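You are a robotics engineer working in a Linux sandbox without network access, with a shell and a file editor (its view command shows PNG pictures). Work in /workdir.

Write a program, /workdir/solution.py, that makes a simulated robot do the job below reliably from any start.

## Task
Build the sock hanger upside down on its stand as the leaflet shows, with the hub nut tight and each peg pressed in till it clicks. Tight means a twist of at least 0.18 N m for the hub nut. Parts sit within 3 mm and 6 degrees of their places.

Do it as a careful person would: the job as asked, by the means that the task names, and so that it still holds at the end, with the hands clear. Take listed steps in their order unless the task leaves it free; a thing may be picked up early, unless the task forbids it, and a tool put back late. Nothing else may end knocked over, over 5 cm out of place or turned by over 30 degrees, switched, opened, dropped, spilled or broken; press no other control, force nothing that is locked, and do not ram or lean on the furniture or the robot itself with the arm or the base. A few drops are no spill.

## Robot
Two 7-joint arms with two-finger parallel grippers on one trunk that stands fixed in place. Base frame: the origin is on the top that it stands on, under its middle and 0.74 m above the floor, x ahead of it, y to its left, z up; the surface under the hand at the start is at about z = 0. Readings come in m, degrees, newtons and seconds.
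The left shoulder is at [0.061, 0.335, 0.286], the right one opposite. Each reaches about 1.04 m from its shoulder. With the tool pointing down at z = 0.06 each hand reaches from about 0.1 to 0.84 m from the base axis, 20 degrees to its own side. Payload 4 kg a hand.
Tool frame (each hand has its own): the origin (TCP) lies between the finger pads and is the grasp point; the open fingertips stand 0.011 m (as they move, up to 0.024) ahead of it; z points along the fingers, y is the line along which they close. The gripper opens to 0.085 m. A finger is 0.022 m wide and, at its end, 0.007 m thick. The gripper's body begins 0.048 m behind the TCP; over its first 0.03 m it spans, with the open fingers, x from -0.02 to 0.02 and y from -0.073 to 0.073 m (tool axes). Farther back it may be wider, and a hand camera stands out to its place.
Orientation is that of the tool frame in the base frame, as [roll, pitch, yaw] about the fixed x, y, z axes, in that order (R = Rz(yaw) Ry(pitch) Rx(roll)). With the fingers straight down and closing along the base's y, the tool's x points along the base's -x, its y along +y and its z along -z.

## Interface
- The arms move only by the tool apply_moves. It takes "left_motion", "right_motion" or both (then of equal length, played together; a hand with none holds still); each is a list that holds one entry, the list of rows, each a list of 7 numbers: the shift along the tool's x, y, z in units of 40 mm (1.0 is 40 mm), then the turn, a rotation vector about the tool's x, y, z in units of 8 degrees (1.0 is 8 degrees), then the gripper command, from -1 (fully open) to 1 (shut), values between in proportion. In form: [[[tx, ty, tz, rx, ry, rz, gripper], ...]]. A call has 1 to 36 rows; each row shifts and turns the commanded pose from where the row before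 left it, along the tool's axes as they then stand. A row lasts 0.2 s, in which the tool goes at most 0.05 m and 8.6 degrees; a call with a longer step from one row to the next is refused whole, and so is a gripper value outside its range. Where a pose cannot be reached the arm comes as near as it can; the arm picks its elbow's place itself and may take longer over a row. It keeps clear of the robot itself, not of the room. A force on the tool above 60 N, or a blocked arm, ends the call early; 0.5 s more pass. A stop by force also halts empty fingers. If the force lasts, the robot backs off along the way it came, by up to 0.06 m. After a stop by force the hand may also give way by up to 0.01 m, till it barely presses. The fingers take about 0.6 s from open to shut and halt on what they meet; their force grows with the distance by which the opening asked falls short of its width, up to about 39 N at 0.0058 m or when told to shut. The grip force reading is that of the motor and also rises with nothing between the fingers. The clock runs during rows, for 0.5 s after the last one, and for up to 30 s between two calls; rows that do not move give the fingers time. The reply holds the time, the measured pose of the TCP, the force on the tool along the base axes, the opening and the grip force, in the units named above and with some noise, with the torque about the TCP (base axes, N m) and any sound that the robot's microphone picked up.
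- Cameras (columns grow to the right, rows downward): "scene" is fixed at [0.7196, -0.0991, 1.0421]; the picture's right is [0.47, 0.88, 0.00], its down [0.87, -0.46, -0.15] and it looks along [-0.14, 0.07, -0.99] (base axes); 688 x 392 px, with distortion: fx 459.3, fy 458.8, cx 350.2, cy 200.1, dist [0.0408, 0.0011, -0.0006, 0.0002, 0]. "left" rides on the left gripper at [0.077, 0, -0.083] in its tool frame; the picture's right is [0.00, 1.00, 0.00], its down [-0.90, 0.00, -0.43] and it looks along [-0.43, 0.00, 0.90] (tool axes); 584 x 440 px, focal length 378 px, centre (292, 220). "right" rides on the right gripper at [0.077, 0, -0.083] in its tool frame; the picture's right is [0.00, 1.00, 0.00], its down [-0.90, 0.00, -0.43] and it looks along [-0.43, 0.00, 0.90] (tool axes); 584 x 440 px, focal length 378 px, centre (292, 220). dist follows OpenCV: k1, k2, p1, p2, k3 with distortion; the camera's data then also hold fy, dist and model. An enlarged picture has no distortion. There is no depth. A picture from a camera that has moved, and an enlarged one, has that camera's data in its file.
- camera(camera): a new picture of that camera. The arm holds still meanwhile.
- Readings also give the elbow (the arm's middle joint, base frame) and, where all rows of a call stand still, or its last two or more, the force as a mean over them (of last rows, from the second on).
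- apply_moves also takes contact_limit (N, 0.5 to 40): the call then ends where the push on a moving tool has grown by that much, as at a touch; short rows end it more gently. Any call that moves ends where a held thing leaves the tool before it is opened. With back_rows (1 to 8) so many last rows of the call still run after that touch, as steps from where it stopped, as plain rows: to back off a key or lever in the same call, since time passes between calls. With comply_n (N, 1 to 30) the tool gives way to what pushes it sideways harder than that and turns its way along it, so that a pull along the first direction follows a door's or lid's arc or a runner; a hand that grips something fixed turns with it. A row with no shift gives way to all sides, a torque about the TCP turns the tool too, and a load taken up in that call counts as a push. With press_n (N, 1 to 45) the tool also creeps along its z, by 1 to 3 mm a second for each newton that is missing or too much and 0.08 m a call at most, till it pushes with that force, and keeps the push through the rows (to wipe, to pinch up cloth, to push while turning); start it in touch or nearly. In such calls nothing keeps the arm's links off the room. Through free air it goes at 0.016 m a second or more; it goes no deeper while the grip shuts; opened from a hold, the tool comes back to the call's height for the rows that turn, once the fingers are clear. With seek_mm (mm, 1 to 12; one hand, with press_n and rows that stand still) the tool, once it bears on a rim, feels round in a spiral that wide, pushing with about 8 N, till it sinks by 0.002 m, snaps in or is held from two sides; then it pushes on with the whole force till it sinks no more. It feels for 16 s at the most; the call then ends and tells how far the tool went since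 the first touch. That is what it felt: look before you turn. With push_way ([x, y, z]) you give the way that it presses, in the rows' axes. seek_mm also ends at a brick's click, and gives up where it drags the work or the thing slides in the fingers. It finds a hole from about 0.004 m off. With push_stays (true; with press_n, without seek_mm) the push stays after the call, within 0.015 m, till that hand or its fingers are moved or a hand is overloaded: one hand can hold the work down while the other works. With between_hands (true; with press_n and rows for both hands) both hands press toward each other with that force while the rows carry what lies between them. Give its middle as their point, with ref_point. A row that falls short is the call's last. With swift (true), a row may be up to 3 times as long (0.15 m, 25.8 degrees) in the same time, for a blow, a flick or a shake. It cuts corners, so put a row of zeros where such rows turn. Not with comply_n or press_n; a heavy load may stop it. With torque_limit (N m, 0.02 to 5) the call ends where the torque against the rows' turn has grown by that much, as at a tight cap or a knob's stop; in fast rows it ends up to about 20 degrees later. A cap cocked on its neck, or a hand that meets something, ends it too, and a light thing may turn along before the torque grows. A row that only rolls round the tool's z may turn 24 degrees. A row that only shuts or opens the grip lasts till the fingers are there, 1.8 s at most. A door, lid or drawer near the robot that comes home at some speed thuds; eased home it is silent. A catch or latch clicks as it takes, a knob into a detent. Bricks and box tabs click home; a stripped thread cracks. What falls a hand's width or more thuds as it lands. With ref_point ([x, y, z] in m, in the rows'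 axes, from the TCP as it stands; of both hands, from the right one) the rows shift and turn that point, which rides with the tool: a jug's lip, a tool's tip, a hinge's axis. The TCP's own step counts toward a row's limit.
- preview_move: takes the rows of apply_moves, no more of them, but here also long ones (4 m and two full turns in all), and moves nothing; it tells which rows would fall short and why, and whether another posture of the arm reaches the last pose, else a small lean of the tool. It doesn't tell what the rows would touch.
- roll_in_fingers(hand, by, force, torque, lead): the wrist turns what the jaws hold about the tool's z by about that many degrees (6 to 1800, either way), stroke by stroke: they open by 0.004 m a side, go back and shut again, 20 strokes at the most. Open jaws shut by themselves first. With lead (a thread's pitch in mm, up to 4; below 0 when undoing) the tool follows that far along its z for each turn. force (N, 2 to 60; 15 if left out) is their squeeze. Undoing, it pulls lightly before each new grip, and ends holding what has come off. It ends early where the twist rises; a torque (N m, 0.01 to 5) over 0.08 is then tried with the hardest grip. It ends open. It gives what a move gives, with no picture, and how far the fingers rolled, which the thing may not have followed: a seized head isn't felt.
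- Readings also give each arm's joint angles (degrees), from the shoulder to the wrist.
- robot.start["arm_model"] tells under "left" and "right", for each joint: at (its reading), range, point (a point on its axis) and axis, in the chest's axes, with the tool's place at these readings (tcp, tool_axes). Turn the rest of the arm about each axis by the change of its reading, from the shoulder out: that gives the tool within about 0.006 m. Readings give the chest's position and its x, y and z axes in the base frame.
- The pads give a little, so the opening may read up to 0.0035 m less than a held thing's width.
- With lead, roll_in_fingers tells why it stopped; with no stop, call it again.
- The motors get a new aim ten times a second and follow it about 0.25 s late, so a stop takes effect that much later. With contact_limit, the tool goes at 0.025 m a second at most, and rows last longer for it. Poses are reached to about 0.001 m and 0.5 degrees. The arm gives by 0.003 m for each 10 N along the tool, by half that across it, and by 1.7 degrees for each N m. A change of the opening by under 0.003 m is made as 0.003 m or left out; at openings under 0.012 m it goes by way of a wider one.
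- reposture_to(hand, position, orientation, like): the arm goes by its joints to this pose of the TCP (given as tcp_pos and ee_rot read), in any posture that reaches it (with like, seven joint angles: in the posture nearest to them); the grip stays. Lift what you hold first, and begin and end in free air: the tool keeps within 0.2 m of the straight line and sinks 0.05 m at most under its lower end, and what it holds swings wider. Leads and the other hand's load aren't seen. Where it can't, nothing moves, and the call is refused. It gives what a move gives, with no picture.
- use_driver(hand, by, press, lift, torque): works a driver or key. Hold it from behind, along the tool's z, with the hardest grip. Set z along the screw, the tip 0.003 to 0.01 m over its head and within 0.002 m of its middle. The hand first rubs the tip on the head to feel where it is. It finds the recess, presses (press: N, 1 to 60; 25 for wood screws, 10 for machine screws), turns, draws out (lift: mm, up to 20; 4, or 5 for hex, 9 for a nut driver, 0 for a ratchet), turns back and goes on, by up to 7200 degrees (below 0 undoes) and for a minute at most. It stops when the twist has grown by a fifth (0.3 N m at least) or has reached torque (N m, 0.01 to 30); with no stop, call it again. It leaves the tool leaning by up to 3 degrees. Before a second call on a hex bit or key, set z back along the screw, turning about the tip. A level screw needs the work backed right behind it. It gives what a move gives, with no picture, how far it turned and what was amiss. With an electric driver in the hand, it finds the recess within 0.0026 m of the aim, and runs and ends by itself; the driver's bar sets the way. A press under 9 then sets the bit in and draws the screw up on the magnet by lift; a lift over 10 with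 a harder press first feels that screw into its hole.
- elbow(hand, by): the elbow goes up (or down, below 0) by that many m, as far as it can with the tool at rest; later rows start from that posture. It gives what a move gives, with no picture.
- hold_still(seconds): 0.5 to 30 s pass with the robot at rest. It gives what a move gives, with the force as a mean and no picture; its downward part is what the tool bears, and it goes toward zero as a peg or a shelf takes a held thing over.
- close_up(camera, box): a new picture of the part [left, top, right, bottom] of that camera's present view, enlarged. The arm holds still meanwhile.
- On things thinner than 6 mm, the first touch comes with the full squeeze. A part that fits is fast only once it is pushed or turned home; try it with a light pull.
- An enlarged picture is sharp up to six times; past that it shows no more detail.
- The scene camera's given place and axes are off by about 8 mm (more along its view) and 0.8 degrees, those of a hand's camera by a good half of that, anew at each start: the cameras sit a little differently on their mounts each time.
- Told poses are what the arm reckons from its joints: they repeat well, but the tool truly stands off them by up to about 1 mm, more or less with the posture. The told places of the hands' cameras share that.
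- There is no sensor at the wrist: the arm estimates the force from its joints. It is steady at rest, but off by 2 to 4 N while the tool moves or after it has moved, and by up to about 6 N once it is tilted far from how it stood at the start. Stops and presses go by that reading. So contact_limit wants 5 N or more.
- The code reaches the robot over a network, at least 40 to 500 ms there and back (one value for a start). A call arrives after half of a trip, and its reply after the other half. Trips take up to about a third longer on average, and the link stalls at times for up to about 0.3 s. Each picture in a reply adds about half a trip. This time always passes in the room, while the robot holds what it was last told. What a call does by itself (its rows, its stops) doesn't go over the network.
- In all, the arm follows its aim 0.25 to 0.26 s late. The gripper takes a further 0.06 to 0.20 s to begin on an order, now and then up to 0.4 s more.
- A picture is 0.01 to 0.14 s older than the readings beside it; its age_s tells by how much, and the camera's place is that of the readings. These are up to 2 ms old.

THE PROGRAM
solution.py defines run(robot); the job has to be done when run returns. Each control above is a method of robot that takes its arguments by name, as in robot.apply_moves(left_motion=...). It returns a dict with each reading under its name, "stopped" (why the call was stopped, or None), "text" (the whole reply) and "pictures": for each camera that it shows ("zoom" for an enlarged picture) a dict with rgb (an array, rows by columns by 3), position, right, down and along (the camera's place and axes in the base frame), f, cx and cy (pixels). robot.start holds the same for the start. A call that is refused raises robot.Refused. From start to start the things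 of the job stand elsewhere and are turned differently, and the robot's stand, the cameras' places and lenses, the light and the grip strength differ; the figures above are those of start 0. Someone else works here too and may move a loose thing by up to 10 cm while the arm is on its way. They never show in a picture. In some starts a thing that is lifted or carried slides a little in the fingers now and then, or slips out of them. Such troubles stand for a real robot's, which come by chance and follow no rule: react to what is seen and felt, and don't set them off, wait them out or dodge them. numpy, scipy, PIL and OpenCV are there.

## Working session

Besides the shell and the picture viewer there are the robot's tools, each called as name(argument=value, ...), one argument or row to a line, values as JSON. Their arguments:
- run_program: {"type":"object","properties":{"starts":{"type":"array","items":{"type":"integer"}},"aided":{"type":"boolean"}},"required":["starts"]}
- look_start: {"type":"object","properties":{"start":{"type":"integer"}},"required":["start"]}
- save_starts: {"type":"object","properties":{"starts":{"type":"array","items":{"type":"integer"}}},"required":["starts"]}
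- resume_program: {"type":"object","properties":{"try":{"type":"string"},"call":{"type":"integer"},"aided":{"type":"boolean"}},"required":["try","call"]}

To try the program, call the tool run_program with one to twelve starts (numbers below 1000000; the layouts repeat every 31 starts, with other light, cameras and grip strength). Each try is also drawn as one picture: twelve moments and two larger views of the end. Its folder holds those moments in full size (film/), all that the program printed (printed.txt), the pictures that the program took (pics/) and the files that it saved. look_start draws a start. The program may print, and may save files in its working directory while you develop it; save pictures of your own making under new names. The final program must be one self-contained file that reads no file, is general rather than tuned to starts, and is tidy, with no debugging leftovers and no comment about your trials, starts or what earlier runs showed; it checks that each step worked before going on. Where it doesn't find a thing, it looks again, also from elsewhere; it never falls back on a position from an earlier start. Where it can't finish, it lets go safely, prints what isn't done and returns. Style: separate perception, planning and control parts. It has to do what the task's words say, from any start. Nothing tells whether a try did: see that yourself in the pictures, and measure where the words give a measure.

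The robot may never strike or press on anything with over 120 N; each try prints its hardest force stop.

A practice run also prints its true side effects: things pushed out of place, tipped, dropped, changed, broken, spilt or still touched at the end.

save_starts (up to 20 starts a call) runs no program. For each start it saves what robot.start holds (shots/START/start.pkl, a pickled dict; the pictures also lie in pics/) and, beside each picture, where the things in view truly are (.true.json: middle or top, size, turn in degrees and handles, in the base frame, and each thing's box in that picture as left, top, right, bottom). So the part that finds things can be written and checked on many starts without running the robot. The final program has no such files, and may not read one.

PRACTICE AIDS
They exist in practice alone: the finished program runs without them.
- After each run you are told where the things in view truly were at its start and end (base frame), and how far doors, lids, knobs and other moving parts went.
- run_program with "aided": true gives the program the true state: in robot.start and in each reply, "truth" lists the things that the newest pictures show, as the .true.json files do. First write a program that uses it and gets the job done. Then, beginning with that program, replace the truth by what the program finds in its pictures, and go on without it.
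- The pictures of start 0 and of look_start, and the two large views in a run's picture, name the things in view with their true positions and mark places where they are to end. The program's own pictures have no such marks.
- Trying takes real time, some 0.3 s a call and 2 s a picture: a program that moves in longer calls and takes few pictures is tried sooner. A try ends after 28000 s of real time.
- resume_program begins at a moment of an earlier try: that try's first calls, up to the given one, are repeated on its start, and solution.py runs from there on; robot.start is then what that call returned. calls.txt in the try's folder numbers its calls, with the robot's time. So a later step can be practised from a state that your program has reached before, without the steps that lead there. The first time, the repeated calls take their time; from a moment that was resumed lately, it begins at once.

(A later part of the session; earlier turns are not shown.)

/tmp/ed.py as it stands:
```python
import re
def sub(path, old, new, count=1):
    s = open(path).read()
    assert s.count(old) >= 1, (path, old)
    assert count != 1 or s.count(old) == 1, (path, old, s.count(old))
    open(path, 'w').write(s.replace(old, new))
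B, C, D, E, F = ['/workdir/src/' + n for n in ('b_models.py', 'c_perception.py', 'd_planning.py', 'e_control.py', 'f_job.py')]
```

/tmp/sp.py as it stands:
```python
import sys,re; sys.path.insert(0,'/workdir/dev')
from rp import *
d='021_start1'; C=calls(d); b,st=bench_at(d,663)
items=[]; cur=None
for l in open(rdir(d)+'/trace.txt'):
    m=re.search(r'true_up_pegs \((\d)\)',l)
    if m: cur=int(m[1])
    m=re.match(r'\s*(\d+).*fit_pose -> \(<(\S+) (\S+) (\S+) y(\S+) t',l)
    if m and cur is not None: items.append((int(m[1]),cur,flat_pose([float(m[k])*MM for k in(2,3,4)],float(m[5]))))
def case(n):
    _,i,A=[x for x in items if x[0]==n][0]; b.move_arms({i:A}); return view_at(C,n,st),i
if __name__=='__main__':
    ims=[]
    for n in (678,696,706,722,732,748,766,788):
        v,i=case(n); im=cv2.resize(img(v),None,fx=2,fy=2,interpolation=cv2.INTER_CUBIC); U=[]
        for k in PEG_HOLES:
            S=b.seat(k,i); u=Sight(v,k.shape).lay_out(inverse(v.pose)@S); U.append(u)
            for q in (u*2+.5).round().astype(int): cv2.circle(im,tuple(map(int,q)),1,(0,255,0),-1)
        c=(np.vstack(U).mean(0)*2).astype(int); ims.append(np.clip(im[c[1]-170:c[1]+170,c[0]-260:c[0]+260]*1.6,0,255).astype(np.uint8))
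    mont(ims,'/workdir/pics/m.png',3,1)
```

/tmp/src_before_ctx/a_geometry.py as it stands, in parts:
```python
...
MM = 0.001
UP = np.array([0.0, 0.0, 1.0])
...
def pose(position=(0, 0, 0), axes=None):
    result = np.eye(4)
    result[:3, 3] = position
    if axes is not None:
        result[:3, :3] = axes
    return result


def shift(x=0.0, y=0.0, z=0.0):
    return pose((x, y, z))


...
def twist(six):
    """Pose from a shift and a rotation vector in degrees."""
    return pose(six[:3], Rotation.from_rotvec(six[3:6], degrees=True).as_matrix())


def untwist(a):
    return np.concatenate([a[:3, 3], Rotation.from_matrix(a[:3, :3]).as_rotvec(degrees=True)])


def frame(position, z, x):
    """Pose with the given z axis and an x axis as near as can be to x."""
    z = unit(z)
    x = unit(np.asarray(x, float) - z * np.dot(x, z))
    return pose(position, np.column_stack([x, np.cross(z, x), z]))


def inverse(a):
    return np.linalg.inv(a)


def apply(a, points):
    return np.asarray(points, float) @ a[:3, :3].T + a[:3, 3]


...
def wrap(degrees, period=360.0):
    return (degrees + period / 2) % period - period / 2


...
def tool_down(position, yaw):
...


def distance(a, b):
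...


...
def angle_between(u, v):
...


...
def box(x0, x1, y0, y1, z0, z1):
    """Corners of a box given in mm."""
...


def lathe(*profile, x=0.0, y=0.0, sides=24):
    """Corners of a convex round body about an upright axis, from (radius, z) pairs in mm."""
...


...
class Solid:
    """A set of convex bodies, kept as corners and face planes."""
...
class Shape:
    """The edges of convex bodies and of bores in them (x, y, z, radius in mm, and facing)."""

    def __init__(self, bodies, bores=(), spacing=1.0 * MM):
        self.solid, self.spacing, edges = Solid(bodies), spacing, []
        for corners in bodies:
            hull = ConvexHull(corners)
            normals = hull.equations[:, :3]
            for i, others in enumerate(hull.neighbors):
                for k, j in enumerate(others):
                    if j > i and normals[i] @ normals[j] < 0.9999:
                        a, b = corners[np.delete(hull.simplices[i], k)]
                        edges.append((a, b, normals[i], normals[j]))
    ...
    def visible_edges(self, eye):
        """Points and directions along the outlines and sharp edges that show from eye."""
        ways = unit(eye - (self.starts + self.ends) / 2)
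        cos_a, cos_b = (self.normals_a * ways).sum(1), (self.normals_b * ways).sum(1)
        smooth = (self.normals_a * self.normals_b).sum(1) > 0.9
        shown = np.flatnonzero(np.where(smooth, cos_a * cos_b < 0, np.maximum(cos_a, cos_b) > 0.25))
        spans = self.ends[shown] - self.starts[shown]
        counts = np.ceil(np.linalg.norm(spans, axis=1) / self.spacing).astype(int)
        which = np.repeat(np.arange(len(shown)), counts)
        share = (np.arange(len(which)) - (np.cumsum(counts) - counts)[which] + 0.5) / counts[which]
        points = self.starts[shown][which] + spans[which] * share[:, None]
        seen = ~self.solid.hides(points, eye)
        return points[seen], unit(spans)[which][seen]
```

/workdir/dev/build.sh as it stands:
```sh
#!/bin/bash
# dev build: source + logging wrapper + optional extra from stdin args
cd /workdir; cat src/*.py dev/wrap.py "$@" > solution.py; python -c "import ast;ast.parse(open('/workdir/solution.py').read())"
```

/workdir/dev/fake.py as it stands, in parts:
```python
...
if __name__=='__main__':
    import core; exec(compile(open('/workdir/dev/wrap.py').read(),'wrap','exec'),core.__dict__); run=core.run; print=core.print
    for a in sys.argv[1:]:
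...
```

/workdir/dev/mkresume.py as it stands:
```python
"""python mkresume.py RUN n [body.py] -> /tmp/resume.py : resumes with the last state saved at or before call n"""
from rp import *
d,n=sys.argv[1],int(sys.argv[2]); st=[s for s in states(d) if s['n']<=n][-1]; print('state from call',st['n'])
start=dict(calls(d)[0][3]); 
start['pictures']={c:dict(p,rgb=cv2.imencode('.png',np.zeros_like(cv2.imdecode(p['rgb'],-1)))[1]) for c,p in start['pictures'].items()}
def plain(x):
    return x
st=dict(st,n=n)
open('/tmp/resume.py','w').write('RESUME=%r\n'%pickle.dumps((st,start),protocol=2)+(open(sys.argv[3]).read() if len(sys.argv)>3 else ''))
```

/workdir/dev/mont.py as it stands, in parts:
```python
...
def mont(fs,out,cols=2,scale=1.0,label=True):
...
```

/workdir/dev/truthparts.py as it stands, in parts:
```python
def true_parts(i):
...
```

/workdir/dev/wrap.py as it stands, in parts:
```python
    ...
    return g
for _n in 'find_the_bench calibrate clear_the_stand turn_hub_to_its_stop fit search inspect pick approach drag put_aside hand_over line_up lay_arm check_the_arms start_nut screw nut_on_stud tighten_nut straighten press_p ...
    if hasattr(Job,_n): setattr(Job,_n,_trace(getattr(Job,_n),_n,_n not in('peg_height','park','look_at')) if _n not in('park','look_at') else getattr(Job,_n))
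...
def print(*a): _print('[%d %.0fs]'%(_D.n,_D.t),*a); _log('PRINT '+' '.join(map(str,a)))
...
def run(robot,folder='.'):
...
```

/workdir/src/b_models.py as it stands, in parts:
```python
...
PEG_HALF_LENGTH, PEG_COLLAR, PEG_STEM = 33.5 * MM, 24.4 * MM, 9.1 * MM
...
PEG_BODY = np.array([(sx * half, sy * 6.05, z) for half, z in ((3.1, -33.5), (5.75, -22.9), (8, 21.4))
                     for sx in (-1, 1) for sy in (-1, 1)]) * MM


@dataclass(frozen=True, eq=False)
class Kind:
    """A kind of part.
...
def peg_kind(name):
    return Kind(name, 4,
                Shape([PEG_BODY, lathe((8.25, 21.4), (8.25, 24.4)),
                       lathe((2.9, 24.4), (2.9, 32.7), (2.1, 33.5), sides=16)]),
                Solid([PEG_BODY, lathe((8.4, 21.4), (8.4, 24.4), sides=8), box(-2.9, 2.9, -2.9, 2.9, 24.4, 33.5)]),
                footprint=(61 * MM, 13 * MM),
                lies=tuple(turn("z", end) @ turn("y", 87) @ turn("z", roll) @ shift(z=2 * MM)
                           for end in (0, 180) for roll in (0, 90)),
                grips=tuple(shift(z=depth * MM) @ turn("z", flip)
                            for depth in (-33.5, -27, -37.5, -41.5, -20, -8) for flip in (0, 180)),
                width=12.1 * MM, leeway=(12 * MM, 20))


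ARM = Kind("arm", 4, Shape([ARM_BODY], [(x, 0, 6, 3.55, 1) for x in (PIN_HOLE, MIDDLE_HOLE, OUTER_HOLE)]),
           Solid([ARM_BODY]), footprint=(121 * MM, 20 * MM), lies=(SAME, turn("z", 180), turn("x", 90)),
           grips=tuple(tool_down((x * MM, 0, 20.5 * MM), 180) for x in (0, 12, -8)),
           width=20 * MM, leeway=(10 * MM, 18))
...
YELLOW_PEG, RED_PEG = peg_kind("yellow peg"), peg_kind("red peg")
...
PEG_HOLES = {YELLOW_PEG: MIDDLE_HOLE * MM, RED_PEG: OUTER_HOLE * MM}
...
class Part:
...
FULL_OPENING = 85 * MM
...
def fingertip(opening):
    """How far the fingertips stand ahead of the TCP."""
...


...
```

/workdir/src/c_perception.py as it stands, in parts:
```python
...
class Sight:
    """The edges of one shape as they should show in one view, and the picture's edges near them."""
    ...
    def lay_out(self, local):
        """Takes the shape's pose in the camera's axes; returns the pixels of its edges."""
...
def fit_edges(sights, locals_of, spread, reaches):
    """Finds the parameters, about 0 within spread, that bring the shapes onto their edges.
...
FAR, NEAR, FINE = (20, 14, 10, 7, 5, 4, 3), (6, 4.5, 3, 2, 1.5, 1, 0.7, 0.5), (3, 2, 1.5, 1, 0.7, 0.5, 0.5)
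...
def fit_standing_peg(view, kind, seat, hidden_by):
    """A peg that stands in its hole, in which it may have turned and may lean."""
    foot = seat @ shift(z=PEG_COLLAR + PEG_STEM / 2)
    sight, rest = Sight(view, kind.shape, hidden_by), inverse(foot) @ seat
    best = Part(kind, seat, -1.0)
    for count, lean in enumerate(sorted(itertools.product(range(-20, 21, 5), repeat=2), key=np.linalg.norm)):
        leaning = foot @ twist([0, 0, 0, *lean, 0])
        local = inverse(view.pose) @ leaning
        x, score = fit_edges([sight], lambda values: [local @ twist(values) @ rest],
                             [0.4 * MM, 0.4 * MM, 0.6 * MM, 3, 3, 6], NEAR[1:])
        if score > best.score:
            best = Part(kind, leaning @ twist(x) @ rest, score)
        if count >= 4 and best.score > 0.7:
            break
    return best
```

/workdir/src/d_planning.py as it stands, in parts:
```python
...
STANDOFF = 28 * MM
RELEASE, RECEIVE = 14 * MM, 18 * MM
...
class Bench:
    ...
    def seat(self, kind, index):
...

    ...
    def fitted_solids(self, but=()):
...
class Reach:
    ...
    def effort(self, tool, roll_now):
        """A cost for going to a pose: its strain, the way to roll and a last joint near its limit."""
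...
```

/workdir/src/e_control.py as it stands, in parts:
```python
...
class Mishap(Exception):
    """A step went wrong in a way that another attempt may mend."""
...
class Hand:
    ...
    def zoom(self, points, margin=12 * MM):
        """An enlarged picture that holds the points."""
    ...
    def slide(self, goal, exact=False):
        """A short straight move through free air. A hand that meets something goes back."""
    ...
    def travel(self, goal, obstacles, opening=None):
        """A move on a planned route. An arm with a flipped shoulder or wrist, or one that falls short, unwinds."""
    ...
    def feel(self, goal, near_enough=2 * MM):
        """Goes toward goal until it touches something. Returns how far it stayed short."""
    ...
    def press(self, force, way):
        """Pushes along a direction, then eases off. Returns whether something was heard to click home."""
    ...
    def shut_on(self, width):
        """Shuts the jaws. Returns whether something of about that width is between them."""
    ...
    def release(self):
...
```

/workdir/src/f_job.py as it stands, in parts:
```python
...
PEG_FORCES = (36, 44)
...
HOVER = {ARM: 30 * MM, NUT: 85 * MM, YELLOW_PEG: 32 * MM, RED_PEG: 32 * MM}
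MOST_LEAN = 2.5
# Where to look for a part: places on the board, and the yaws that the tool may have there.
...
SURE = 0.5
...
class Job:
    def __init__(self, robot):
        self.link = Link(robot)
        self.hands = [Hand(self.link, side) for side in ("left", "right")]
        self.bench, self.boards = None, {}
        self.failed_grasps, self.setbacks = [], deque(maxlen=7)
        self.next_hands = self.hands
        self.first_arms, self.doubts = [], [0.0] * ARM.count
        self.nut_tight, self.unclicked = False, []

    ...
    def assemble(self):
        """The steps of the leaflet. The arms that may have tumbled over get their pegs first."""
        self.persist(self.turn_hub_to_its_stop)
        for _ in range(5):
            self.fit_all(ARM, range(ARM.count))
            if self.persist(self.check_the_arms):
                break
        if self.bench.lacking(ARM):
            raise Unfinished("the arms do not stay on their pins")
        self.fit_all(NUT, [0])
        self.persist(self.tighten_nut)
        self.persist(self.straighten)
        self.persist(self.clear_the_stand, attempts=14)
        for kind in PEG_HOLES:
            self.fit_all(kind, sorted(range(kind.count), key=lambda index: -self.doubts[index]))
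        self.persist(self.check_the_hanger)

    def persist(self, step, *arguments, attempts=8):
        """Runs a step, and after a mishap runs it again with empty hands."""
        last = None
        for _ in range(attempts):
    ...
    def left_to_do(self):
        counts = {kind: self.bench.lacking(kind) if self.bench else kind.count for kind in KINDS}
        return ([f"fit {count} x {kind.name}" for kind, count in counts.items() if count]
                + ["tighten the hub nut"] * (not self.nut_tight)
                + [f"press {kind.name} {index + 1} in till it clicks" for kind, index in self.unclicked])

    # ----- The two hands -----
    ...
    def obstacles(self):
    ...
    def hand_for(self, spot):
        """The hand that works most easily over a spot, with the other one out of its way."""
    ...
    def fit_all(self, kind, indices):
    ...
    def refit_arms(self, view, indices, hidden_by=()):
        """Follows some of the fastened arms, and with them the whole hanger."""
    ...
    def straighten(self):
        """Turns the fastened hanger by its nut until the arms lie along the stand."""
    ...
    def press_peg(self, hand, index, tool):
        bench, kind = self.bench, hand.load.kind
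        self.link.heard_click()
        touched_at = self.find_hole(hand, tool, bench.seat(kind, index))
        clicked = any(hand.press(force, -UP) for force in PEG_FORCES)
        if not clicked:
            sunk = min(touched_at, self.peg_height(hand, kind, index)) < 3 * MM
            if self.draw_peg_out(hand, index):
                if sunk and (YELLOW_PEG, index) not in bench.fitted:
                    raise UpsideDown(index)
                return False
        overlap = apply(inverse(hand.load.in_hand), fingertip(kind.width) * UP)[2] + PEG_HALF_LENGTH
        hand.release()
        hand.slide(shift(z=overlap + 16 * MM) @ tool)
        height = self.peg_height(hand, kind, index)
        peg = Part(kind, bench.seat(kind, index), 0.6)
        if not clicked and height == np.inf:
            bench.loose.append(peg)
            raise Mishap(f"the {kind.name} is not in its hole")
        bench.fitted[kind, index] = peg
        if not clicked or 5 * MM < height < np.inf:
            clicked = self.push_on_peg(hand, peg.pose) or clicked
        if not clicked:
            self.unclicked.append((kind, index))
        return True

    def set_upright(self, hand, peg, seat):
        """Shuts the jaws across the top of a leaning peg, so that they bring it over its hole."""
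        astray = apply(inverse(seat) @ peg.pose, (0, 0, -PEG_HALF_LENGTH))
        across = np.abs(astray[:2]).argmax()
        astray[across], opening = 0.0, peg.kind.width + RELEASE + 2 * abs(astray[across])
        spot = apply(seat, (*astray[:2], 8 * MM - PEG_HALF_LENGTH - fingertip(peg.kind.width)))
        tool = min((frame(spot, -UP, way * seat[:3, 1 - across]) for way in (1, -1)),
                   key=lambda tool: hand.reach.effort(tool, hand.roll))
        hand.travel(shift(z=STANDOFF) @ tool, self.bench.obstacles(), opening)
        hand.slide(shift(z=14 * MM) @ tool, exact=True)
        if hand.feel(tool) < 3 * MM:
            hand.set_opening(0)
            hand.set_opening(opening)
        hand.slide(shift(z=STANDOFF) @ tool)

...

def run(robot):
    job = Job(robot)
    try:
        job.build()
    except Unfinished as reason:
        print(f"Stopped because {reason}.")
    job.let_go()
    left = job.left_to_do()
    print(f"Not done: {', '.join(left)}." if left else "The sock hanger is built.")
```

```bash
cd /workdir; cat > /tmp/e4.py <<'EOF'
exec(open('/tmp/ed.py').read())
A='/workdir/src/a_geometry.py'
sub(A,'''    """The edges of convex bodies and of bores in them (x, y, z, radius in mm, and facing)."""

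    def __init__(self, bodies, bores=(), spacing=1.0 * MM):
        self.solid, self.spacing, edges = Solid(bodies), spacing, []''','''    """The edges of convex bodies and of bores in them (x, y, z, radius in mm, and facing)."""

    def __init__(self, bodies, bores=(), spacing=1.0 * MM, outline_only=False):
        self.solid, self.spacing, self.outline_only, edges = Solid(bodies), spacing, outline_only, []''')
sub(A,'''        smooth = (self.normals_a * self.normals_b).sum(1) > 0.9
''','''        smooth = ((self.normals_a * self.normals_b).sum(1) > 0.9) | self.outline_only
''')
sub(B,'''                     for sx in (-1, 1) for sy in (-1, 1)]) * MM
''','''                     for sx in (-1, 1) for sy in (-1, 1)]) * MM
PEG_BODIES = [PEG_BODY, lathe((8.25, 21.4), (8.25, 24.4)), lathe((2.9, 24.4), (2.9, 32.7), (2.1, 33.5), sides=16)]
STANDING_PEG = Shape(PEG_BODIES[:2], outline_only=True)
''')
sub(B,'''    return Kind(name, 4,
                Shape([PEG_BODY, lathe((8.25, 21.4), (8.25, 24.4)),
                       lathe((2.9, 24.4), (2.9, 32.7), (2.1, 33.5), sides=16)]),
''','''    return Kind(name, 4, Shape(PEG_BODIES),
''')
sub(C,'''Sight(view, kind.shape, hidden_by), inverse(foot) @ seat''','''Sight(view, STANDING_PEG, hidden_by), inverse(foot) @ seat''')
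EOF
python /tmp/e4.py; cat > /tmp/sp2.py <<'EOF'
exec(open('/tmp/sp.py').read().split("if __name__")[0])
ims=[]
for n,i,_ in items:
    v,i=case(n); im=cv2.resize(img(v),None,fx=1.3,fy=1.3,interpolation=cv2.INTER_CUBIC); U=[]; out=''
    for k in PEG_HOLES:
        S=b.seat(k,i); t0=time.time(); p=fit_standing_peg(v,k,S,b.fitted_solids([b.fitted[k,i]])); u=Sight(v,STANDING_PEG).lay_out(inverse(v.pose)@p.pose); U.append(u)
        out+=' | %s %.2f t%.1f'%(np.round(untwist(inverse(S)@p.pose)*[1e3,1e3,1e3,1,1,1],1),p.score,time.time()-t0)
        for q in (u*1.3+.15).round().astype(int): im[q[1],q[0]]=(0,255,0)
    print(n,i,out)
    c=(np.vstack(U).mean(0)*1.3).astype(int); ims.append(np.clip(im[c[1]-120:c[1]+120,c[0]-190:c[0]+190]*1.6,0,255).astype(np.uint8))
mont(ims[:16],'/workdir/pics/m.png',4,1)
EOF
python /tmp/sp2.py
```

```text
678 0  | [ -7.1  -5.7   1.3 -11.2  14.3   2.6] 0.55 t2.0 | [ 0.2  0.  -0.2  0.3 -0.2 -1.5] 0.80 t0.1
686 0  | [ -0.4  -7.6   0.8 -15.    1.2   3.7] 0.73 t0.7 | [ 0.3  0.1 -0.2  0.3 -0.4 -2.3] 0.80 t0.1
696 0  | [-0.2 -2.1 -0.1 -3.9  0.6  6.3] 0.78 t0.1 | [ 0.3 -0.1 -0.1 -0.1 -0.5 -1.6] 0.82 t0.1
706 0  | [-0.1 -1.7 -0.1 -3.1  0.5  6.8] 0.73 t0.1 | [ 0.4 -0.2 -0.1 -0.4 -0.6 -0.9] 0.82 t0.2
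714 0  | [ 0.3 -0.1 -0.1 -0.1 -0.4  6.8] 0.72 t0.1 | [ 0.4 -0.2  0.  -0.5 -0.6 -0.8] 0.85 t0.1
722 0  | [-0.2 -1.  -0.1 -1.6  0.9  7.8] 0.76 t0.1 | [ 0.4  0.1 -0.1  0.1 -0.4 -1.2] 0.83 t0.1
732 1  | [ 0.  -0.2  0.1 -0.3  0.4 -3.6] 0.83 t0.1 | [ 2.   0.   0.   0.3 -3.7  2.3] 0.78 t0.1
740 1  | [ 0.2 -0.5  0.1 -0.6 -0.  -3.9] 0.76 t0.1 | [-0.  -0.2 -0.1 -0.2  0.6  3. ] 0.76 t0.1
748 1  | [ 0.2  0.1  0.   0.1 -0.   2.7] 0.78 t0.1 | [-0.   0.4  0.   0.4  0.3 -4. ] 0.77 t0.1
756 1  | [ 0.3  0.3  0.   0.5 -0.3  3. ] 0.75 t0.1 | [ 0.  -0.   0.1 -0.3  0.1 -3.7] 0.82 t0.1
764 1  | [ 0.2  0.5  0.   0.8 -0.5  2.9] 0.75 t0.1 | [-0.1  0.1 -0.  -0.   0.3 -4.1] 0.78 t0.1
766 2  | [ 0.2 -0.3  0.  -0.5 -0.2 -3. ] 0.80 t0.1 | [ 0.5 -0.7 -0.  -1.3 -1.   3.2] 0.78 t0.1
776 2  | [ 0.1  0.1 -0.   0.2 -0.1 -3.2] 0.79 t0.1 | [ 0.6 -0.5  0.1 -0.8 -1.3  2.7] 0.78 t0.1
778 3  | [ 1.3  0.1 -0.   0.2 -2.6 -4.2] 0.79 t0.1 | [ 1.8  0.1 -0.1  0.1 -3.4  2.4] 0.83 t0.1
788 3  | [ 1.3  0.  -0.1  0.  -2.6 -4.2] 0.80 t0.3 | [ 1.8  0.2 -0.   0.3 -3.4  2.3] 0.85 t0.3
796 3  | [ 1.3 -0.2  0.  -0.3 -2.6 -4.5] 0.81 t0.1 | [ 1.8  0.1  0.   0.2 -3.4  2.2] 0.85 t0.1
806 3  | [ 1.3 -0.2  0.  -0.3 -2.7 -4.2] 0.77 t0.1 | [-0.2 -0.1 -0.  -0.   0.5  3.2] 0.82 t0.1
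814 3  | [-0.5  0.   0.   0.2  1.2 -4.3] 0.83 t0.1 | [-0.2  0.2  0.   0.5  0.4  3.4] 0.81 t0.1
```

```bash
cd /workdir; cat > /tmp/e5.py <<'EOF'
exec(open('/tmp/ed.py').read())
s=open(F).read()
a=s.index('    def set_upright(self'); b=s.index('def run(robot):')
s=s[:a]+'''    def leaning_pegs(self, hand, index):
        """Looks at an arm from close by. Returns those of its pegs that are not seen to stand upright."""
        bench = self.bench
        middle = bench.fitted[ARM, index].pose @ shift(x=20 * MM)
        tools = [middle @ tool_down((0, 0, 0.11), yaw) for yaw in (90, -90)]
        hand.travel(min(tools, key=lambda tool: hand.reach.effort(tool, hand.roll)), bench.obstacles(), FULL_OPENING)
        view = hand.zoom(apply(middle, box(-60, 60, -15, 15, 0, 65)))
        self.refit_arms(view, [index])
        pegs = [fit_standing_peg(view, kind, bench.seat(kind, index), bench.fitted_solids([bench.fitted[kind, index]]))
                for kind in PEG_HOLES]
        return [peg for peg in pegs if peg.score < SURE or angle_between(peg.pose[:3, 2], -UP) > MOST_LEAN]

    def set_upright(self, hand, peg, index):
        """Shuts the jaws across a peg's top, which brings it over its hole, and presses it home once more.

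        Returns whether the peg is there.
        """
        seat = self.bench.seat(peg.kind, index)
        top = apply(inverse(seat) @ peg.pose, (0, 0, -PEG_HALF_LENGTH))[:2]
        across = np.abs(top).argmax()
        sweep = np.clip(top[across], -16 * MM, 16 * MM)
        top[across] -= sweep
        spot = apply(seat, (*top, 8 * MM - PEG_HALF_LENGTH - fingertip(peg.kind.width)))
        tool = min((frame(spot, -UP, way * seat[:3, 1 - across]) for way in (1, -1)),
                   key=lambda tool: hand.reach.effort(tool, hand.roll))
        hand.travel(shift(z=STANDOFF) @ tool, self.bench.obstacles(), peg.kind.width + RELEASE + 2 * abs(sweep))
        hand.slide(shift(z=14 * MM) @ tool, exact=True)
        is_there = True
        if hand.feel(tool) < 3 * MM:
            is_there = hand.shut_on(peg.kind.width) or hand.gap > 5 * MM
            if is_there and np.linalg.norm(top) < 3 * MM and hand.press(PEG_FORCES[0], -UP):
                self.unclicked.discard((peg.kind, index))
            hand.release()
        hand.slide(shift(z=STANDOFF) @ tool)
        return is_there

    def check_the_pegs(self):
        """Rights the pegs that lean in their holes. Returns whether all are still in them."""
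        bench = self.bench
        self.straighten()
        for index in range(ARM.count):
            hand = self.hand_for(bench.fitted[ARM, index].pose[:3, 3])
            for _ in range(6):
                pegs = self.leaning_pegs(hand, index)
                if not pegs:
                    break
                if not self.set_upright(hand, pegs[0], index):
                    bench.loose.append(bench.fitted.pop((pegs[0].kind, index)))
                    return False
            else:
                raise Mishap(f"a {pegs[0].kind.name} does not stand upright")
        return True


'''+s[b:]
open(F,'w').write(s)
sub(F,'''        self.persist(self.straighten)
        self.persist(self.clear_the_stand, attempts=14)
        for kind in PEG_HOLES:
            self.fit_all(kind, sorted(range(kind.count), key=lambda index: -self.doubts[index]))
        self.persist(self.check_the_hanger)
''','''        self.persist(self.straighten)
        self.persist(self.clear_the_stand, attempts=14)
        for _ in range(3):
            for kind in PEG_HOLES:
                self.fit_all(kind, sorted(range(kind.count), key=lambda index: -self.doubts[index]))
            self.pegs_upright = self.persist(self.check_the_pegs, attempts=4)
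            if self.pegs_upright:
                break
''')
sub(F,'''        self.nut_tight, self.unclicked = False, []''','''        self.nut_tight, self.unclicked, self.pegs_upright = False, set(), False''')
sub(F,'''                + [f"press {kind.name} {index + 1} in till it clicks" for kind, index in self.unclicked])''',
'''                + [f"press {kind.name} {index + 1} in till it clicks" for kind, index in self.unclicked]
                + ["see that all pegs stand upright"] * (not self.pegs_upright))''')
sub(F,'self.unclicked.append((kind, index))','self.unclicked.add((kind, index))')
sub(F,'MOST_LEAN = 2.5','MOST_LEAN = 3.2')
sub('/workdir/dev/wrap.py',"true_up_pegs set_upright","check_the_pegs leaning_pegs set_upright")
EOF
python /tmp/e5.py; cd dev; cat > /tmp/body.py <<'EOF'
def _rest(self):
    self.persist(self.check_the_pegs)
EOF
python mkresume.py 019_start1 663 /tmp/body.py && ./build.sh /tmp/resume.py
```

```text
state from call 663
```

resume_program(
  try="019_start1",
  call=663,
)

```text
start 1: the program ran to its end; ended at 1375 s after 75 calls; force stops 0; side effects: none; picture: runs/022_start1/film.png
truly, at the start (base frame, m): hanger arm middle [0.613, -0.28, 0.018], turned -45.0 degrees; hanger arm middle [0.541, -0.194, 0.018], turned -174.0 degrees; hanger arm middle [0.487, -0.315, 0.018], turned 85.0 degrees; hanger arm middle [0.349, -0.192, 0.018], turned -79.0 degrees; swivel peg middle [0.654, 0.303, 0.019], turned -166.0 degrees; swivel peg middle [0.525, 0.213, 0.019], turned 2.0 degrees; swivel peg middle [0.625, -0.067, 0.019], turned -111.0 degrees; swivel peg middle [0.539, 0.068, 0.019], turned 19.0 degrees; swivel peg middle [0.436, 0.116, 0.019], turned -23.0 degrees; swivel peg middle [0.427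, 0.31, 0.019], turned -116.0 degrees; swivel peg middle [0.541, 0.139, 0.019], turned -11.0 degrees; swivel peg middle [0.305, 0.272, 0.007], turned -56.0 degrees; hub nut middle [0.681, 0.15, 0.019], turned 6.0 degrees; sock hanger leaflet middle [0.206, -0.04, 0.133], turned 88.0 degrees; hanger hub middle [0.505, -0.01, 0.055], turned 135.0 degrees; hanger work board middle [0.505, -0.01, 0.038], turned 90.0 degrees
truly, at the end (base frame, m): hanger arm middle [0.456, -0.062, 0.082], turned -133.0 degrees; hanger arm middle [0.452, 0.038, 0.082], turned 138.0 degrees; hanger arm middle [0.557, -0.059, 0.082], turned -43.0 degrees; hanger arm middle [0.553, 0.042, 0.082], turned 47.0 degrees; swivel peg middle [0.552, 0.04, 0.113], turned -133.0 degrees; swivel peg middle [0.417, 0.069, 0.113], turned 137.0 degrees; swivel peg middle [0.458, -0.06, 0.113], turned -133.0 degrees; swivel peg middle [0.585, 0.076, 0.113], turned 47.0 degrees; swivel peg middle [0.456, 0.037, 0.113], turned 136.0 degrees; swivel peg middle [0.592, -0.091, 0.113], turned 137.0 degrees; swivel peg middle [0.555, -0.057, 0.113], turned 137.0 degrees; swivel peg middle [0.425, -0.096, 0.113], turned -133.0 degrees; hub nut middle [0.505, -0.01, 0.098], turned -93.0 degrees
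calls 738, t 1375, cpu 7
```

```bash
cd /workdir; dev/tr 022_start1 663 740 170 | grep -v "mv2 +\|mv1 +"
```

```text
663 1273.3 check_the_pegs ()
663 1273.3 straighten ()
664 1275.7 # R mv7 +2.4s <503.7 -13.8 205.8 y3.7 t1> g85.1 F[0, 1, 0] q44,37,15,73,-10,71,-24 
665 1275.7 # camera right
665 1275.7 fit_pose -> (<450.4 36.9 80.9 y139.7 t0>, 0.8208)
665 1275.7 fit_pose -> (<457.4 -65.8 80.9 y-130.6 t0>, 0.5034)
665 1275.7 fit_pose -> (<456.4 -64.8 80.9 y-133.2 t0>, 0.4274)
665 1275.7 fit_pose -> (<458.5 -66.8 80.9 y-128.3 t0>, 0.3728)
665 1275.7 fit_pose -> (<455.3 -64.0 80.9 y-136.0 t0>, 0.3795)
665 1275.7 fit_pose -> (<460.3 -68.3 80.9 y-125.7 t0>, 0.3031)
665 1275.7 fit_pose -> (<560.1 -58.4 80.9 y-40.9 t0>, 0.7329)
665 1275.7 fit_pose -> (<551.8 43.2 80.8 y48.6 t0>, 0.8921)
666 1277.5 # R mv3 +1.8s <503.3 -13.2 145.2 y3.8 t1> g42.2 F[1, 0, 0] q44,41,14,79,-11,62,-24 
671 1283.5 # R mv2 cl=6 +1.6s <506.0 -12.2 116.7 y3.8 t0> g42.2 F[0, 0, 1] q43,43,14,81,-11,58,-23 
671 1283.5 feel -> 0.0003077
672 1284.7 shut_on -> True
673 1285.8 # R mv2 torque_limit=0.15 +1.1s <506.2 -11.5 117.5 y0.8 t0> g27.5 F[0, 0, 2] q44,43,15,81,-12,58,-26 
673 1285.8 turn_against -> False
676 1289.8 # R mv3 +1.8s <506.0 -11.5 205.6 y0.8 t0> g85.1 F[0, 1, -2] q45,37,17,73,-10,71,-27 
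677 1289.8 # camera right
677 1289.8 fit_pose -> (<453.2 39.9 80.9 y136.0 t0>, 0.9295)
677 1289.8 fit_pose -> (<455.0 -62.2 80.9 y-135.0 t0>, 0.7014)
677 1289.8 fit_pose -> (<558.4 -60.5 80.9 y-44.4 t0>, 0.6196)
677 1289.8 fit_pose -> (<555.5 39.8 80.8 y45.2 t0>, 0.8773)
677 1289.8 leaning_pegs (right, 0)
678 1292.3 # R mv7 +2.5s <438.7 54.3 191.5 y46.0 t0> g85.1 F[0, -1, 0] q48,36,4,76,-3,67,3 
679 1292.3 # close_up right box=(100, 81, 485, 370)
679 1292.3 fit_pose -> (<455.1 38.4 80.9 y136.2 t0>, 0.5997)
679 1292.3 fit_standing_peg -> yellow<460.8 37.6 111.2 y134.0 t7> s0.51
679 1292.3 fit_standing_peg -> red<420.9 70.3 111.3 y137.5 t1> s0.80
679 1292.3 leaning_pegs -> (yellow<460.8 37.6 111.2 y134.0 t7> s0.51)
679 1292.3 set_upright (right, yellow<460.8 37.6 111.2 y134.0 t7> s0.51, 0)
680 1298.3 # R mv12 +6.0s <460.0 34.7 190.4 y-43.8 t0> g40.6 F[2, -1, 0] q57,38,27,77,-17,69,-73 
683 1301.9 # R mv2 cl=6 +1.5s <459.6 34.1 161.8 y-43.7 t0> g40.6 F[0, 1, 0] q57,40,26,80,-18,65,-72 
683 1301.9 feel -> 0.0003141
684 1303.1 shut_on -> True
685 1305.4 # R mv8 press_n=36 push_way=(0, 0, 1) +2.3s <461.9 34.1 150.8 y-43.9 t0> g12.5 F[-4, -4, 29] q57,40,26,81,-18,63,-72 
687 1307.2 press -> False
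689 1309.5 set_upright -> True
689 1309.5 leaning_pegs (right, 0)
690 1312.7 # R mv12 +3.2s <440.8 52.9 191.4 y46.3 t0> g85.1 F[1, -1, 0] q47,37,3,76,-2,68,3 
691 1312.7 # close_up right box=(100, 81, 485, 370)
691 1312.7 fit_pose -> (<453.5 38.7 80.9 y136.3 t0>, 0.5984)
691 1312.7 fit_standing_peg -> yellow<461.0 31.1 110.7 y136.1 t14> s0.73
691 1312.7 fit_standing_peg -> red<419.5 71.0 111.2 y136.7 t1> s0.80
691 1312.7 leaning_pegs -> (yellow<461.0 31.1 110.7 y136.1 t14> s0.73)
691 1312.7 set_upright (right, yellow<461.0 31.1 110.7 y136.1 t14> s0.73, 0)
696 1319.2 # R mv2 cl=6 +1.5s <456.2 36.2 161.8 y46.2 t0> g56.3 F[0, 0, 1] q45,38,4,79,-2,62,5 
696 1319.2 feel -> 0.0003009
697 1320.7 shut_on -> True
698 1323.0 # R mv8 press_n=36 push_way=(0, 0, 1) +2.3s <458.8 38.4 159.7 y46.3 t1> g10.9 F[-5, -5, 36] q45,38,4,80,-2,61,6 
700 1324.7 press -> False
702 1326.8 set_upright -> True
702 1326.8 leaning_pegs (right, 0)
704 1327.9 # close_up right box=(96, 76, 487, 371)
704 1327.9 fit_pose -> (<453.1 37.8 80.9 y136.1 t0>, 0.3814)
704 1327.9 fit_pose -> (<454.5 39.3 80.9 y133.8 t0>, 0.3049)
704 1327.9 fit_pose -> (<452.2 37.1 80.9 y138.5 t0>, 0.7749)
704 1327.9 fit_standing_peg -> yellow<455.7 35.5 111.2 y130.7 t2> s0.74
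704 1327.9 fit_standing_peg -> red<417.3 68.1 111.3 y139.8 t0> s0.79
704 1327.9 leaning_pegs -> ()
704 1327.9 leaning_pegs (right, 1)
705 1331.8 # R mv12 +3.9s <444.6 -80.6 190.5 y-42.6 t1> g85.1 F[0, -1, 1] q51,28,27,94,-14,61,-62 
706 1331.8 # close_up right box=(94, 82, 481, 373)
706 1331.8 fit_pose -> (<456.7 -62.6 80.8 y-132.8 t0>, 0.751)
706 1331.8 fit_standing_peg -> yellow<459.3 -60.2 111.1 y-128.8 t1> s0.79
706 1331.8 fit_standing_peg -> red<423.8 -98.1 111.2 y-134.5 t4> s0.77
706 1331.8 leaning_pegs -> (red<423.8 -98.1 111.2 y-134.5 t4> s0.77)
706 1331.8 set_upright (right, red<423.8 -98.1 111.2 y-134.5 t4> s0.77, 1)
711 1338.3 # R mv2 cl=6 +1.4s <424.6 -96.1 161.5 y-43.0 t0> g34.9 F[0, -2, 1] q51,27,26,102,-15,54,-62 
711 1338.3 feel -> 6.021e-05
712 1339.6 shut_on -> True
713 1341.9 # R mv8 press_n=36 push_way=(0, 0, 1) +2.3s <427.6 -94.4 160.6 y-42.9 t1> g10.2 F[-3, -3, 37] q51,27,26,102,-15,53,-61 
714 1342.9 press -> False
716 1345.0 set_upright -> True
716 1345.0 leaning_pegs (right, 1)
718 1346.2 # close_up right box=(96, 81, 484, 372)
718 1346.2 fit_pose -> (<456.1 -62.1 80.8 y-133.0 t0>, 0.7034)
718 1346.2 fit_standing_peg -> yellow<458.8 -60.1 111.3 y-129.2 t1> s0.75
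718 1346.2 fit_standing_peg -> red<425.2 -96.2 111.3 y-135.9 t2> s0.81
718 1346.2 leaning_pegs -> ()
718 1346.2 leaning_pegs (right, 2)
719 1349.8 # R mv12 +3.6s <574.3 -70.2 190.0 y47.8 t0> g84.8 F[0, 0, 1] q28,42,2,67,-2,72,22 
720 1349.8 # close_up right box=(98, 80, 486, 373)
720 1349.8 fit_pose -> (<557.2 -59.8 80.9 y-43.1 t0>, 0.6659)
720 1349.8 fit_standing_peg -> yellow<555.1 -57.2 111.3 y-39.4 t1> s0.76
720 1349.8 fit_standing_peg -> red<592.0 -91.8 111.2 y-45.5 t2> s0.80
720 1349.8 leaning_pegs -> ()
720 1349.8 leaning_pegs (right, 3)
721 1353.7 # R mv12 +3.9s <566.1 55.1 190.7 y136.4 t0> g85.1 F[1, 0, 1] q32,52,-16,48,12,82,93 
722 1353.7 # close_up right box=(99, 81, 484, 372)
722 1353.7 fit_pose -> (<554.0 41.3 80.7 y46.7 t0>, 0.7284)
722 1353.7 fit_standing_peg -> yellow<552.6 39.9 111.1 y50.4 t3> s0.77
722 1353.7 fit_standing_peg -> red<587.2 76.5 111.2 y45.7 t3> s0.87
722 1353.7 leaning_pegs -> (red<587.2 76.5 111.2 y45.7 t3> s0.87)
722 1353.7 set_upright (right, red<587.2 76.5 111.2 y45.7 t3> s0.87, 3)
727 1360.2 # R mv2 cl=6 +1.5s <585.5 74.4 161.0 y136.7 t0> g34.6 F[1, 0, 0] q33,58,-15,41,13,82,94 
727 1360.2 feel -> -0.0003531
728 1361.5 shut_on -> True
729 1363.8 # R mv8 press_n=36 push_way=(0, 0, 1) +2.3s <589.6 78.8 160.3 y136.7 t2> g10.2 F[-2, -2, 31] q33,57,-15,42,13,80,94 
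732 1366.4 press -> False
734 1368.6 set_upright -> True
734 1368.6 leaning_pegs (right, 3)
736 1370.2 # close_up right box=(99, 82, 490, 376)
736 1370.2 fit_pose -> (<554.0 41.5 80.7 y46.7 t0>, 0.5872)
736 1370.2 fit_standing_peg -> yellow<552.4 40.0 111.1 y51.0 t3> s0.80
736 1370.2 fit_standing_peg -> red<586.1 75.6 111.1 y44.8 t1> s0.86
736 1370.2 leaning_pegs -> ()
736 1370.2 check_the_pegs -> True
737 1374.1 # R mv12 +3.9s <452.3 -420.6 330.9 y79.9 t0> g85.1 q-14,13,-2,87,0,80,93 
```

```bash
cd /workdir; cat > /tmp/sp3.py <<'EOF'
exec(open('/tmp/sp.py').read().split("if __name__")[0])
def fsp(view, kind, seat, hidden_by,piv,sp):
    foot = seat @ shift(z=piv)
    sight, rest = Sight(view, STANDING_PEG, hidden_by), inverse(foot) @ seat
    best = Part(kind, seat, -1.0)
    for count, lean in enumerate(sorted(itertools.product(range(-20, 21, 5), repeat=2), key=np.linalg.norm)):
        leaning = foot @ twist([0, 0, 0, *lean, 0])
        local = inverse(view.pose) @ leaning
        x, score = fit_edges([sight], lambda values: [local @ twist(values) @ rest], sp, NEAR[1:])
        if score > best.score:
            best = Part(kind, leaning @ twist(x) @ rest, score)
        if count >= 4 and best.score > 0.7:
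            break
    return best
for n in (678,686,696,722,732,788):
    v,i=case(n); k=YELLOW_PEG; S=b.seat(k,i)
    for piv in (PEG_COLLAR+PEG_STEM/2,PEG_COLLAR+PEG_STEM,PEG_COLLAR):
      for sp in ([.4*MM,.4*MM,.6*MM,3,3,6],[.5*MM,.5*MM,1.5*MM,3,3,10],[1*MM,1*MM,2*MM,3,3,10]):
        p=fsp(v,k,S,b.fitted_solids([b.fitted[k,i]]),piv,sp)
        print(n,round(piv*1e3),sp[2],np.round(untwist(inverse(S)@p.pose)*[1e3,1e3,1e3,1,1,1],1),round(p.score,2))
EOF
python /tmp/sp3.py
```

```text
678 29 0.0006 [ -7.1  -5.7   1.3 -11.2  14.3   2.6] 0.55
678 29 0.0015 [-6.9 -5.2 -0.4 -9.4 13.2  2.8] 0.64
678 29 0.002 [-5.9 -3.7 -1.7 -5.6 11.1  6.4] 0.76
678 34 0.0006 [-7.1 -5.5  1.  -8.7 12.7  4.7] 0.6
678 34 0.0015 [-6.5 -4.5 -0.2 -6.5 11.6  8.3] 0.58
678 34 0.002 [-7.3 -5.8  0.8 -9.9 13.3  3.1] 0.63
678 24 0.0006 [-0.7  3.8  0.2  8.9  1.5  2.1] 0.5
678 24 0.0015 [-5.7 -3.8 -0.6 -7.4 13.3  8.2] 0.58
678 24 0.002 [-6.5 -4.5 -1.8 -8.9 12.9  3.6] 0.71
686 29 0.0006 [ -0.4  -7.6   0.8 -15.    1.2   3.7] 0.73
686 29 0.0015 [ 0.2 -4.6 -0.7 -8.6  0.1  4.3] 0.7
686 29 0.002 [ 0.2 -4.7 -1.2 -7.7 -0.1  3.9] 0.78
686 34 0.0006 [ 0.1 -5.3  0.1 -8.7  0.2  4.2] 0.79
686 34 0.0015 [ 0.2 -5.  -0.7 -8.  -0.   4.2] 0.78
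686 34 0.002 [ 0.2 -4.9 -0.6 -7.8 -0.   4.3] 0.77
686 24 0.0006 [ 1.6  1.9  0.1  4.4 -3.6  4.6] 0.69
686 24 0.0015 [ 1.6  1.9 -0.   4.4 -3.7  4.7] 0.69
686 24 0.002 [ 0.3 -4.4 -1.8 -7.5 -0.1  3.5] 0.8
696 29 0.0006 [-0.2 -2.1 -0.1 -3.9  0.6  6.3] 0.78
696 29 0.0015 [ 0.2 -0.9 -0.9 -1.5 -0.4  6. ] 0.78
696 29 0.002 [-0.2 -1.9 -0.5 -3.6  0.5  6.5] 0.77
696 34 0.0006 [ 0.1 -1.1 -0.2 -1.8 -0.3  6.1] 0.75
696 34 0.0015 [ 0.2 -1.  -0.9 -1.5 -0.3  6. ] 0.78
696 34 0.002 [-0.2 -2.  -0.3 -3.6  0.5  6.8] 0.77
696 24 0.0006 [ 1.1  2.   0.1  4.6 -2.6  6. ] 0.75
696 24 0.0015 [-0.  -1.6 -0.8 -3.1  0.5  6.7] 0.8
696 24 0.002 [-0.  -1.6 -0.9 -2.9  0.5  6.6] 0.8
722 29 0.0006 [-0.2 -1.  -0.1 -1.6  0.9  7.8] 0.76
722 29 0.0015 [ 0.1  0.  -0.8  0.4 -0.   7.2] 0.77
722 29 0.002 [-0.1 -0.7 -0.7 -1.   0.8  7.7] 0.77
722 34 0.0006 [-0.4 -1.5 -0.1 -2.4  0.8  6.9] 0.71
722 34 0.0015 [ 0.1  0.  -0.9  0.3 -0.   7. ] 0.76
722 34 0.002 [-0.1 -0.7 -0.6 -0.9  0.8  8. ] 0.76
722 24 0.0006 [-0.1 -0.8 -0.1 -1.6  0.9  7.8] 0.75
722 24 0.0015 [-0.1 -0.7 -0.5 -1.2  0.8  8. ] 0.78
722 24 0.002 [-0.1 -0.7 -0.8 -1.1  0.9  7.6] 0.78
732 29 0.0006 [ 0.  -0.2  0.1 -0.3  0.4 -3.6] 0.83
732 29 0.0015 [ 0.  -0.2  0.2 -0.4  0.3 -4.1] 0.8
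732 29 0.002 [ 0.1 -0.4  0.1 -0.2  0.4 -3.9] 0.82
732 34 0.0006 [-0.  -0.1  0.1  0.1  0.4 -3.8] 0.84
732 34 0.0015 [ 0.  -0.2  0.2 -0.4  0.3 -4.2] 0.81
732 34 0.002 [ 0.1 -0.4 -0.2 -0.1  0.5 -3.4] 0.85
732 24 0.0006 [-0.  -0.1  0.1 -0.   0.6 -3.5] 0.87
732 24 0.0015 [ 0.  -0.2  0.  -0.4  0.4 -3.8] 0.85
732 24 0.002 [ 0.1 -0.3 -0.1 -0.1  0.5 -3.5] 0.86
788 29 0.0006 [ 1.3  0.  -0.1  0.  -2.6 -4.2] 0.8
788 29 0.0015 [ 1.3  0.  -0.2  0.1 -2.5 -4.3] 0.81
788 29 0.002 [ 1.3 -0.1 -0.3 -0.1 -2.6 -4.2] 0.79
788 34 0.0006 [ 1.3  0.  -0.1  0.1 -2.5 -4.2] 0.79
788 34 0.0015 [ 1.3 -0.1 -0.3 -0.1 -2.5 -4.3] 0.8
788 34 0.002 [ 1.3 -0.1 -0.4 -0.1 -2.6 -4.2] 0.79
788 24 0.0006 [ 1.3  0.  -0.1 -0.  -2.7 -4.2] 0.8
788 24 0.0015 [ 1.3 -0.  -0.2 -0.1 -2.7 -4.3] 0.81
788 24 0.002 [ 1.3  0.  -0.2  0.1 -2.5 -4.3] 0.8
```

```bash
cd /workdir; cat > /tmp/e6.py <<'EOF'
exec(open('/tmp/ed.py').read())
sub(C,'''                             [0.4 * MM, 0.4 * MM, 0.6 * MM, 3, 3, 6], NEAR[1:])''','''                             [1 * MM, 1 * MM, 2 * MM, 3, 3, 10], NEAR[1:])''')
sub(F,'''        return [peg for peg in pegs if peg.score < SURE or angle_between(peg.pose[:3, 2], -UP) > MOST_LEAN]''',
'''        return [peg for peg in pegs if peg.score < SURE or angle_between(peg.pose[:3, 2], -UP) > 3.3
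                or distance(peg.pose, bench.seat(peg.kind, index)) > 2.2 * MM]''')
sub(F,'MOST_LEAN = 3.2\n','')
sub(F,'''        """Shuts the jaws across a peg's top, which brings it over its hole, and presses it home once more.

        Returns whether the peg is there.
        """''','''        """Shuts the jaws across a peg's top, which brings it over its hole. Returns whether the peg is there.

        One that was far out may have worked up in its hole, and is pressed home once more.
        """''')
sub(F,'''            if is_there and np.linalg.norm(top) < 3 * MM and hand.press(PEG_FORCES[0], -UP):
''','''            was_far_out = distance(peg.pose, seat) > 3 * MM
            if is_there and was_far_out and np.linalg.norm(top) < 6 * MM and hand.press(PEG_FORCES[0], -UP):
''')
sub(F,'''        bench = self.bench
        self.straighten()
        for index in range(ARM.count):
            hand = self.hand_for(bench.fitted''','''        bench = self.bench
        for index in range(ARM.count):
            hand = self.hand_for(bench.fitted''')
sub(F,'''                raise Mishap(f"a {pegs[0].kind.name} does not stand upright")
        return True''','''                raise Mishap(f"a {pegs[0].kind.name} does not stand upright")
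        self.straighten()
        return True''')
EOF
python /tmp/e6.py; cd dev; (timeout 560 python fake.py 3 > /tmp/f3.txt 2>&1 &) ; timeout 560 python fake.py 5t > /tmp/f5.txt 2>&1; sleep 5; tail -n 40 /tmp/f3.txt /tmp/f5.txt | cut -c1-160
```

```text
==> /tmp/f3.txt <==
[0 0s] ==== start 3
[81 153s] Fitted arm 1 of 4.
[97 173s] Fitted arm 2 of 4.
[114 200s] Fitted arm 3 of 4.
[125 216s]    !! call 125 right q7 -189
[125 216s]    !! call 125 right q7 -200
[125 216s]    !! call 125 right q7 -200
[127 219s]    !! call 127 right q7 -200
[127 219s]    !! call 127 right q7 -200
[129 222s]    !! call 129 right q7 -200
[130 223s]    !! call 130 right q7 -200
[130 223s]    !! call 130 right q7 -200
[131 224s] Fitted arm 4 of 4.
[132 224s]    !! call 132 right q7 -193
[132 224s]    !! call 132 right q7 -185
[150 288s] Fitted hub nut 1 of 1.
[166 383s] The hub nut is tight.
[224 488s] Fitted yellow peg 1 of 4.
[250 538s] Fitted yellow peg 2 of 4.
[276 587s] Fitted yellow peg 3 of 4.
[301 629s] Fitted yellow peg 4 of 4.
[327 674s] Fitted red peg 1 of 4.
[352 725s] Fitted red peg 2 of 4.
[378 770s] Fitted red peg 3 of 4.
[404 813s] Fitted red peg 4 of 4.
[415 833s] The sock hanger is built.
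calls 415, t 833, cpu 110
[415 833s] calls 415 t 833 cpu 77 pics 111 seated 13

==> /tmp/f5.txt <==
[478 932s]    ** call 478 slid
[501 972s]    ** call 501 dropped red peg
[501 974s] Trying again: the red peg slipped out of the right hand.
[506 981s] Trying again: the red peg is not where it was seen.
[510 1000s] Trying again: the red peg is not where it was seen.
[514 1014s] Trying again: the red peg is not where it was seen.
[517 1027s] Trying again: the red peg is not where it was seen.
[525 1045s]    !! call 525 left load hits red peg11
[530 1054s]    ** call 530 slid
[535 1062s]    ** call 535 dropped red peg
[535 1065s] Trying again: the red peg slipped out of the right hand.
[543 1077s] Trying again: the red peg is not where it was seen.
[551 1101s]    !! call 551 right load hits red peg11
[568 1133s] Fitted red peg 2 of 4.
[572 1144s] Trying again: the red peg is not where it was seen.
[592 1187s]    ** call 592 slid
[593 1187s]    ** call 593 dropped red peg
[593 1189s] Trying again: the red peg slipped out of the right hand.
[598 1197s] Trying again: the red peg is not where it was seen.
[605 1215s] Trying again: the red peg is not where it was seen.
[609 1223s] Trying again: the red peg is not where it was seen.
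[616 1243s] Trying again: the red peg is not where it was seen.
[619 1251s] Trying again: the red peg is not where it was seen.
[626 1268s] Trying again: the red peg is not where it was seen.
[637 1301s] Trying again: the red peg had to be drawn clear first.
[641 1308s] Trying again: the red peg is not where it was seen.
[645 1320s] Trying again: the red peg is not where it was seen.
[648 1327s] Trying again: the red peg is not where it was seen.
[655 1347s] Trying again: the red peg is not where it was seen.
[659 1356s] Trying again: the red peg is not where it was seen.
[666 1375s] Trying again: the red peg is not where it was seen.
[669 1383s] Trying again: the red peg is not where it was seen.
[676 1397s] Trying again: the red peg is not where it was seen.
[687 1431s] Trying again: the red peg had to be drawn clear first.
[691 1437s] Trying again: the red peg is not where it was seen.
[695 1449s] Trying again: the red peg is not where it was seen.
[695 1449s] Stopped because the red peg is not where it was seen.
[696 1459s] Not done: fit 2 x red peg, see that all pegs stand upright.
calls 696, t 1459, cpu 350
[696 1459s] calls 696 t 1459 cpu 283 pics 221 seated 11
```

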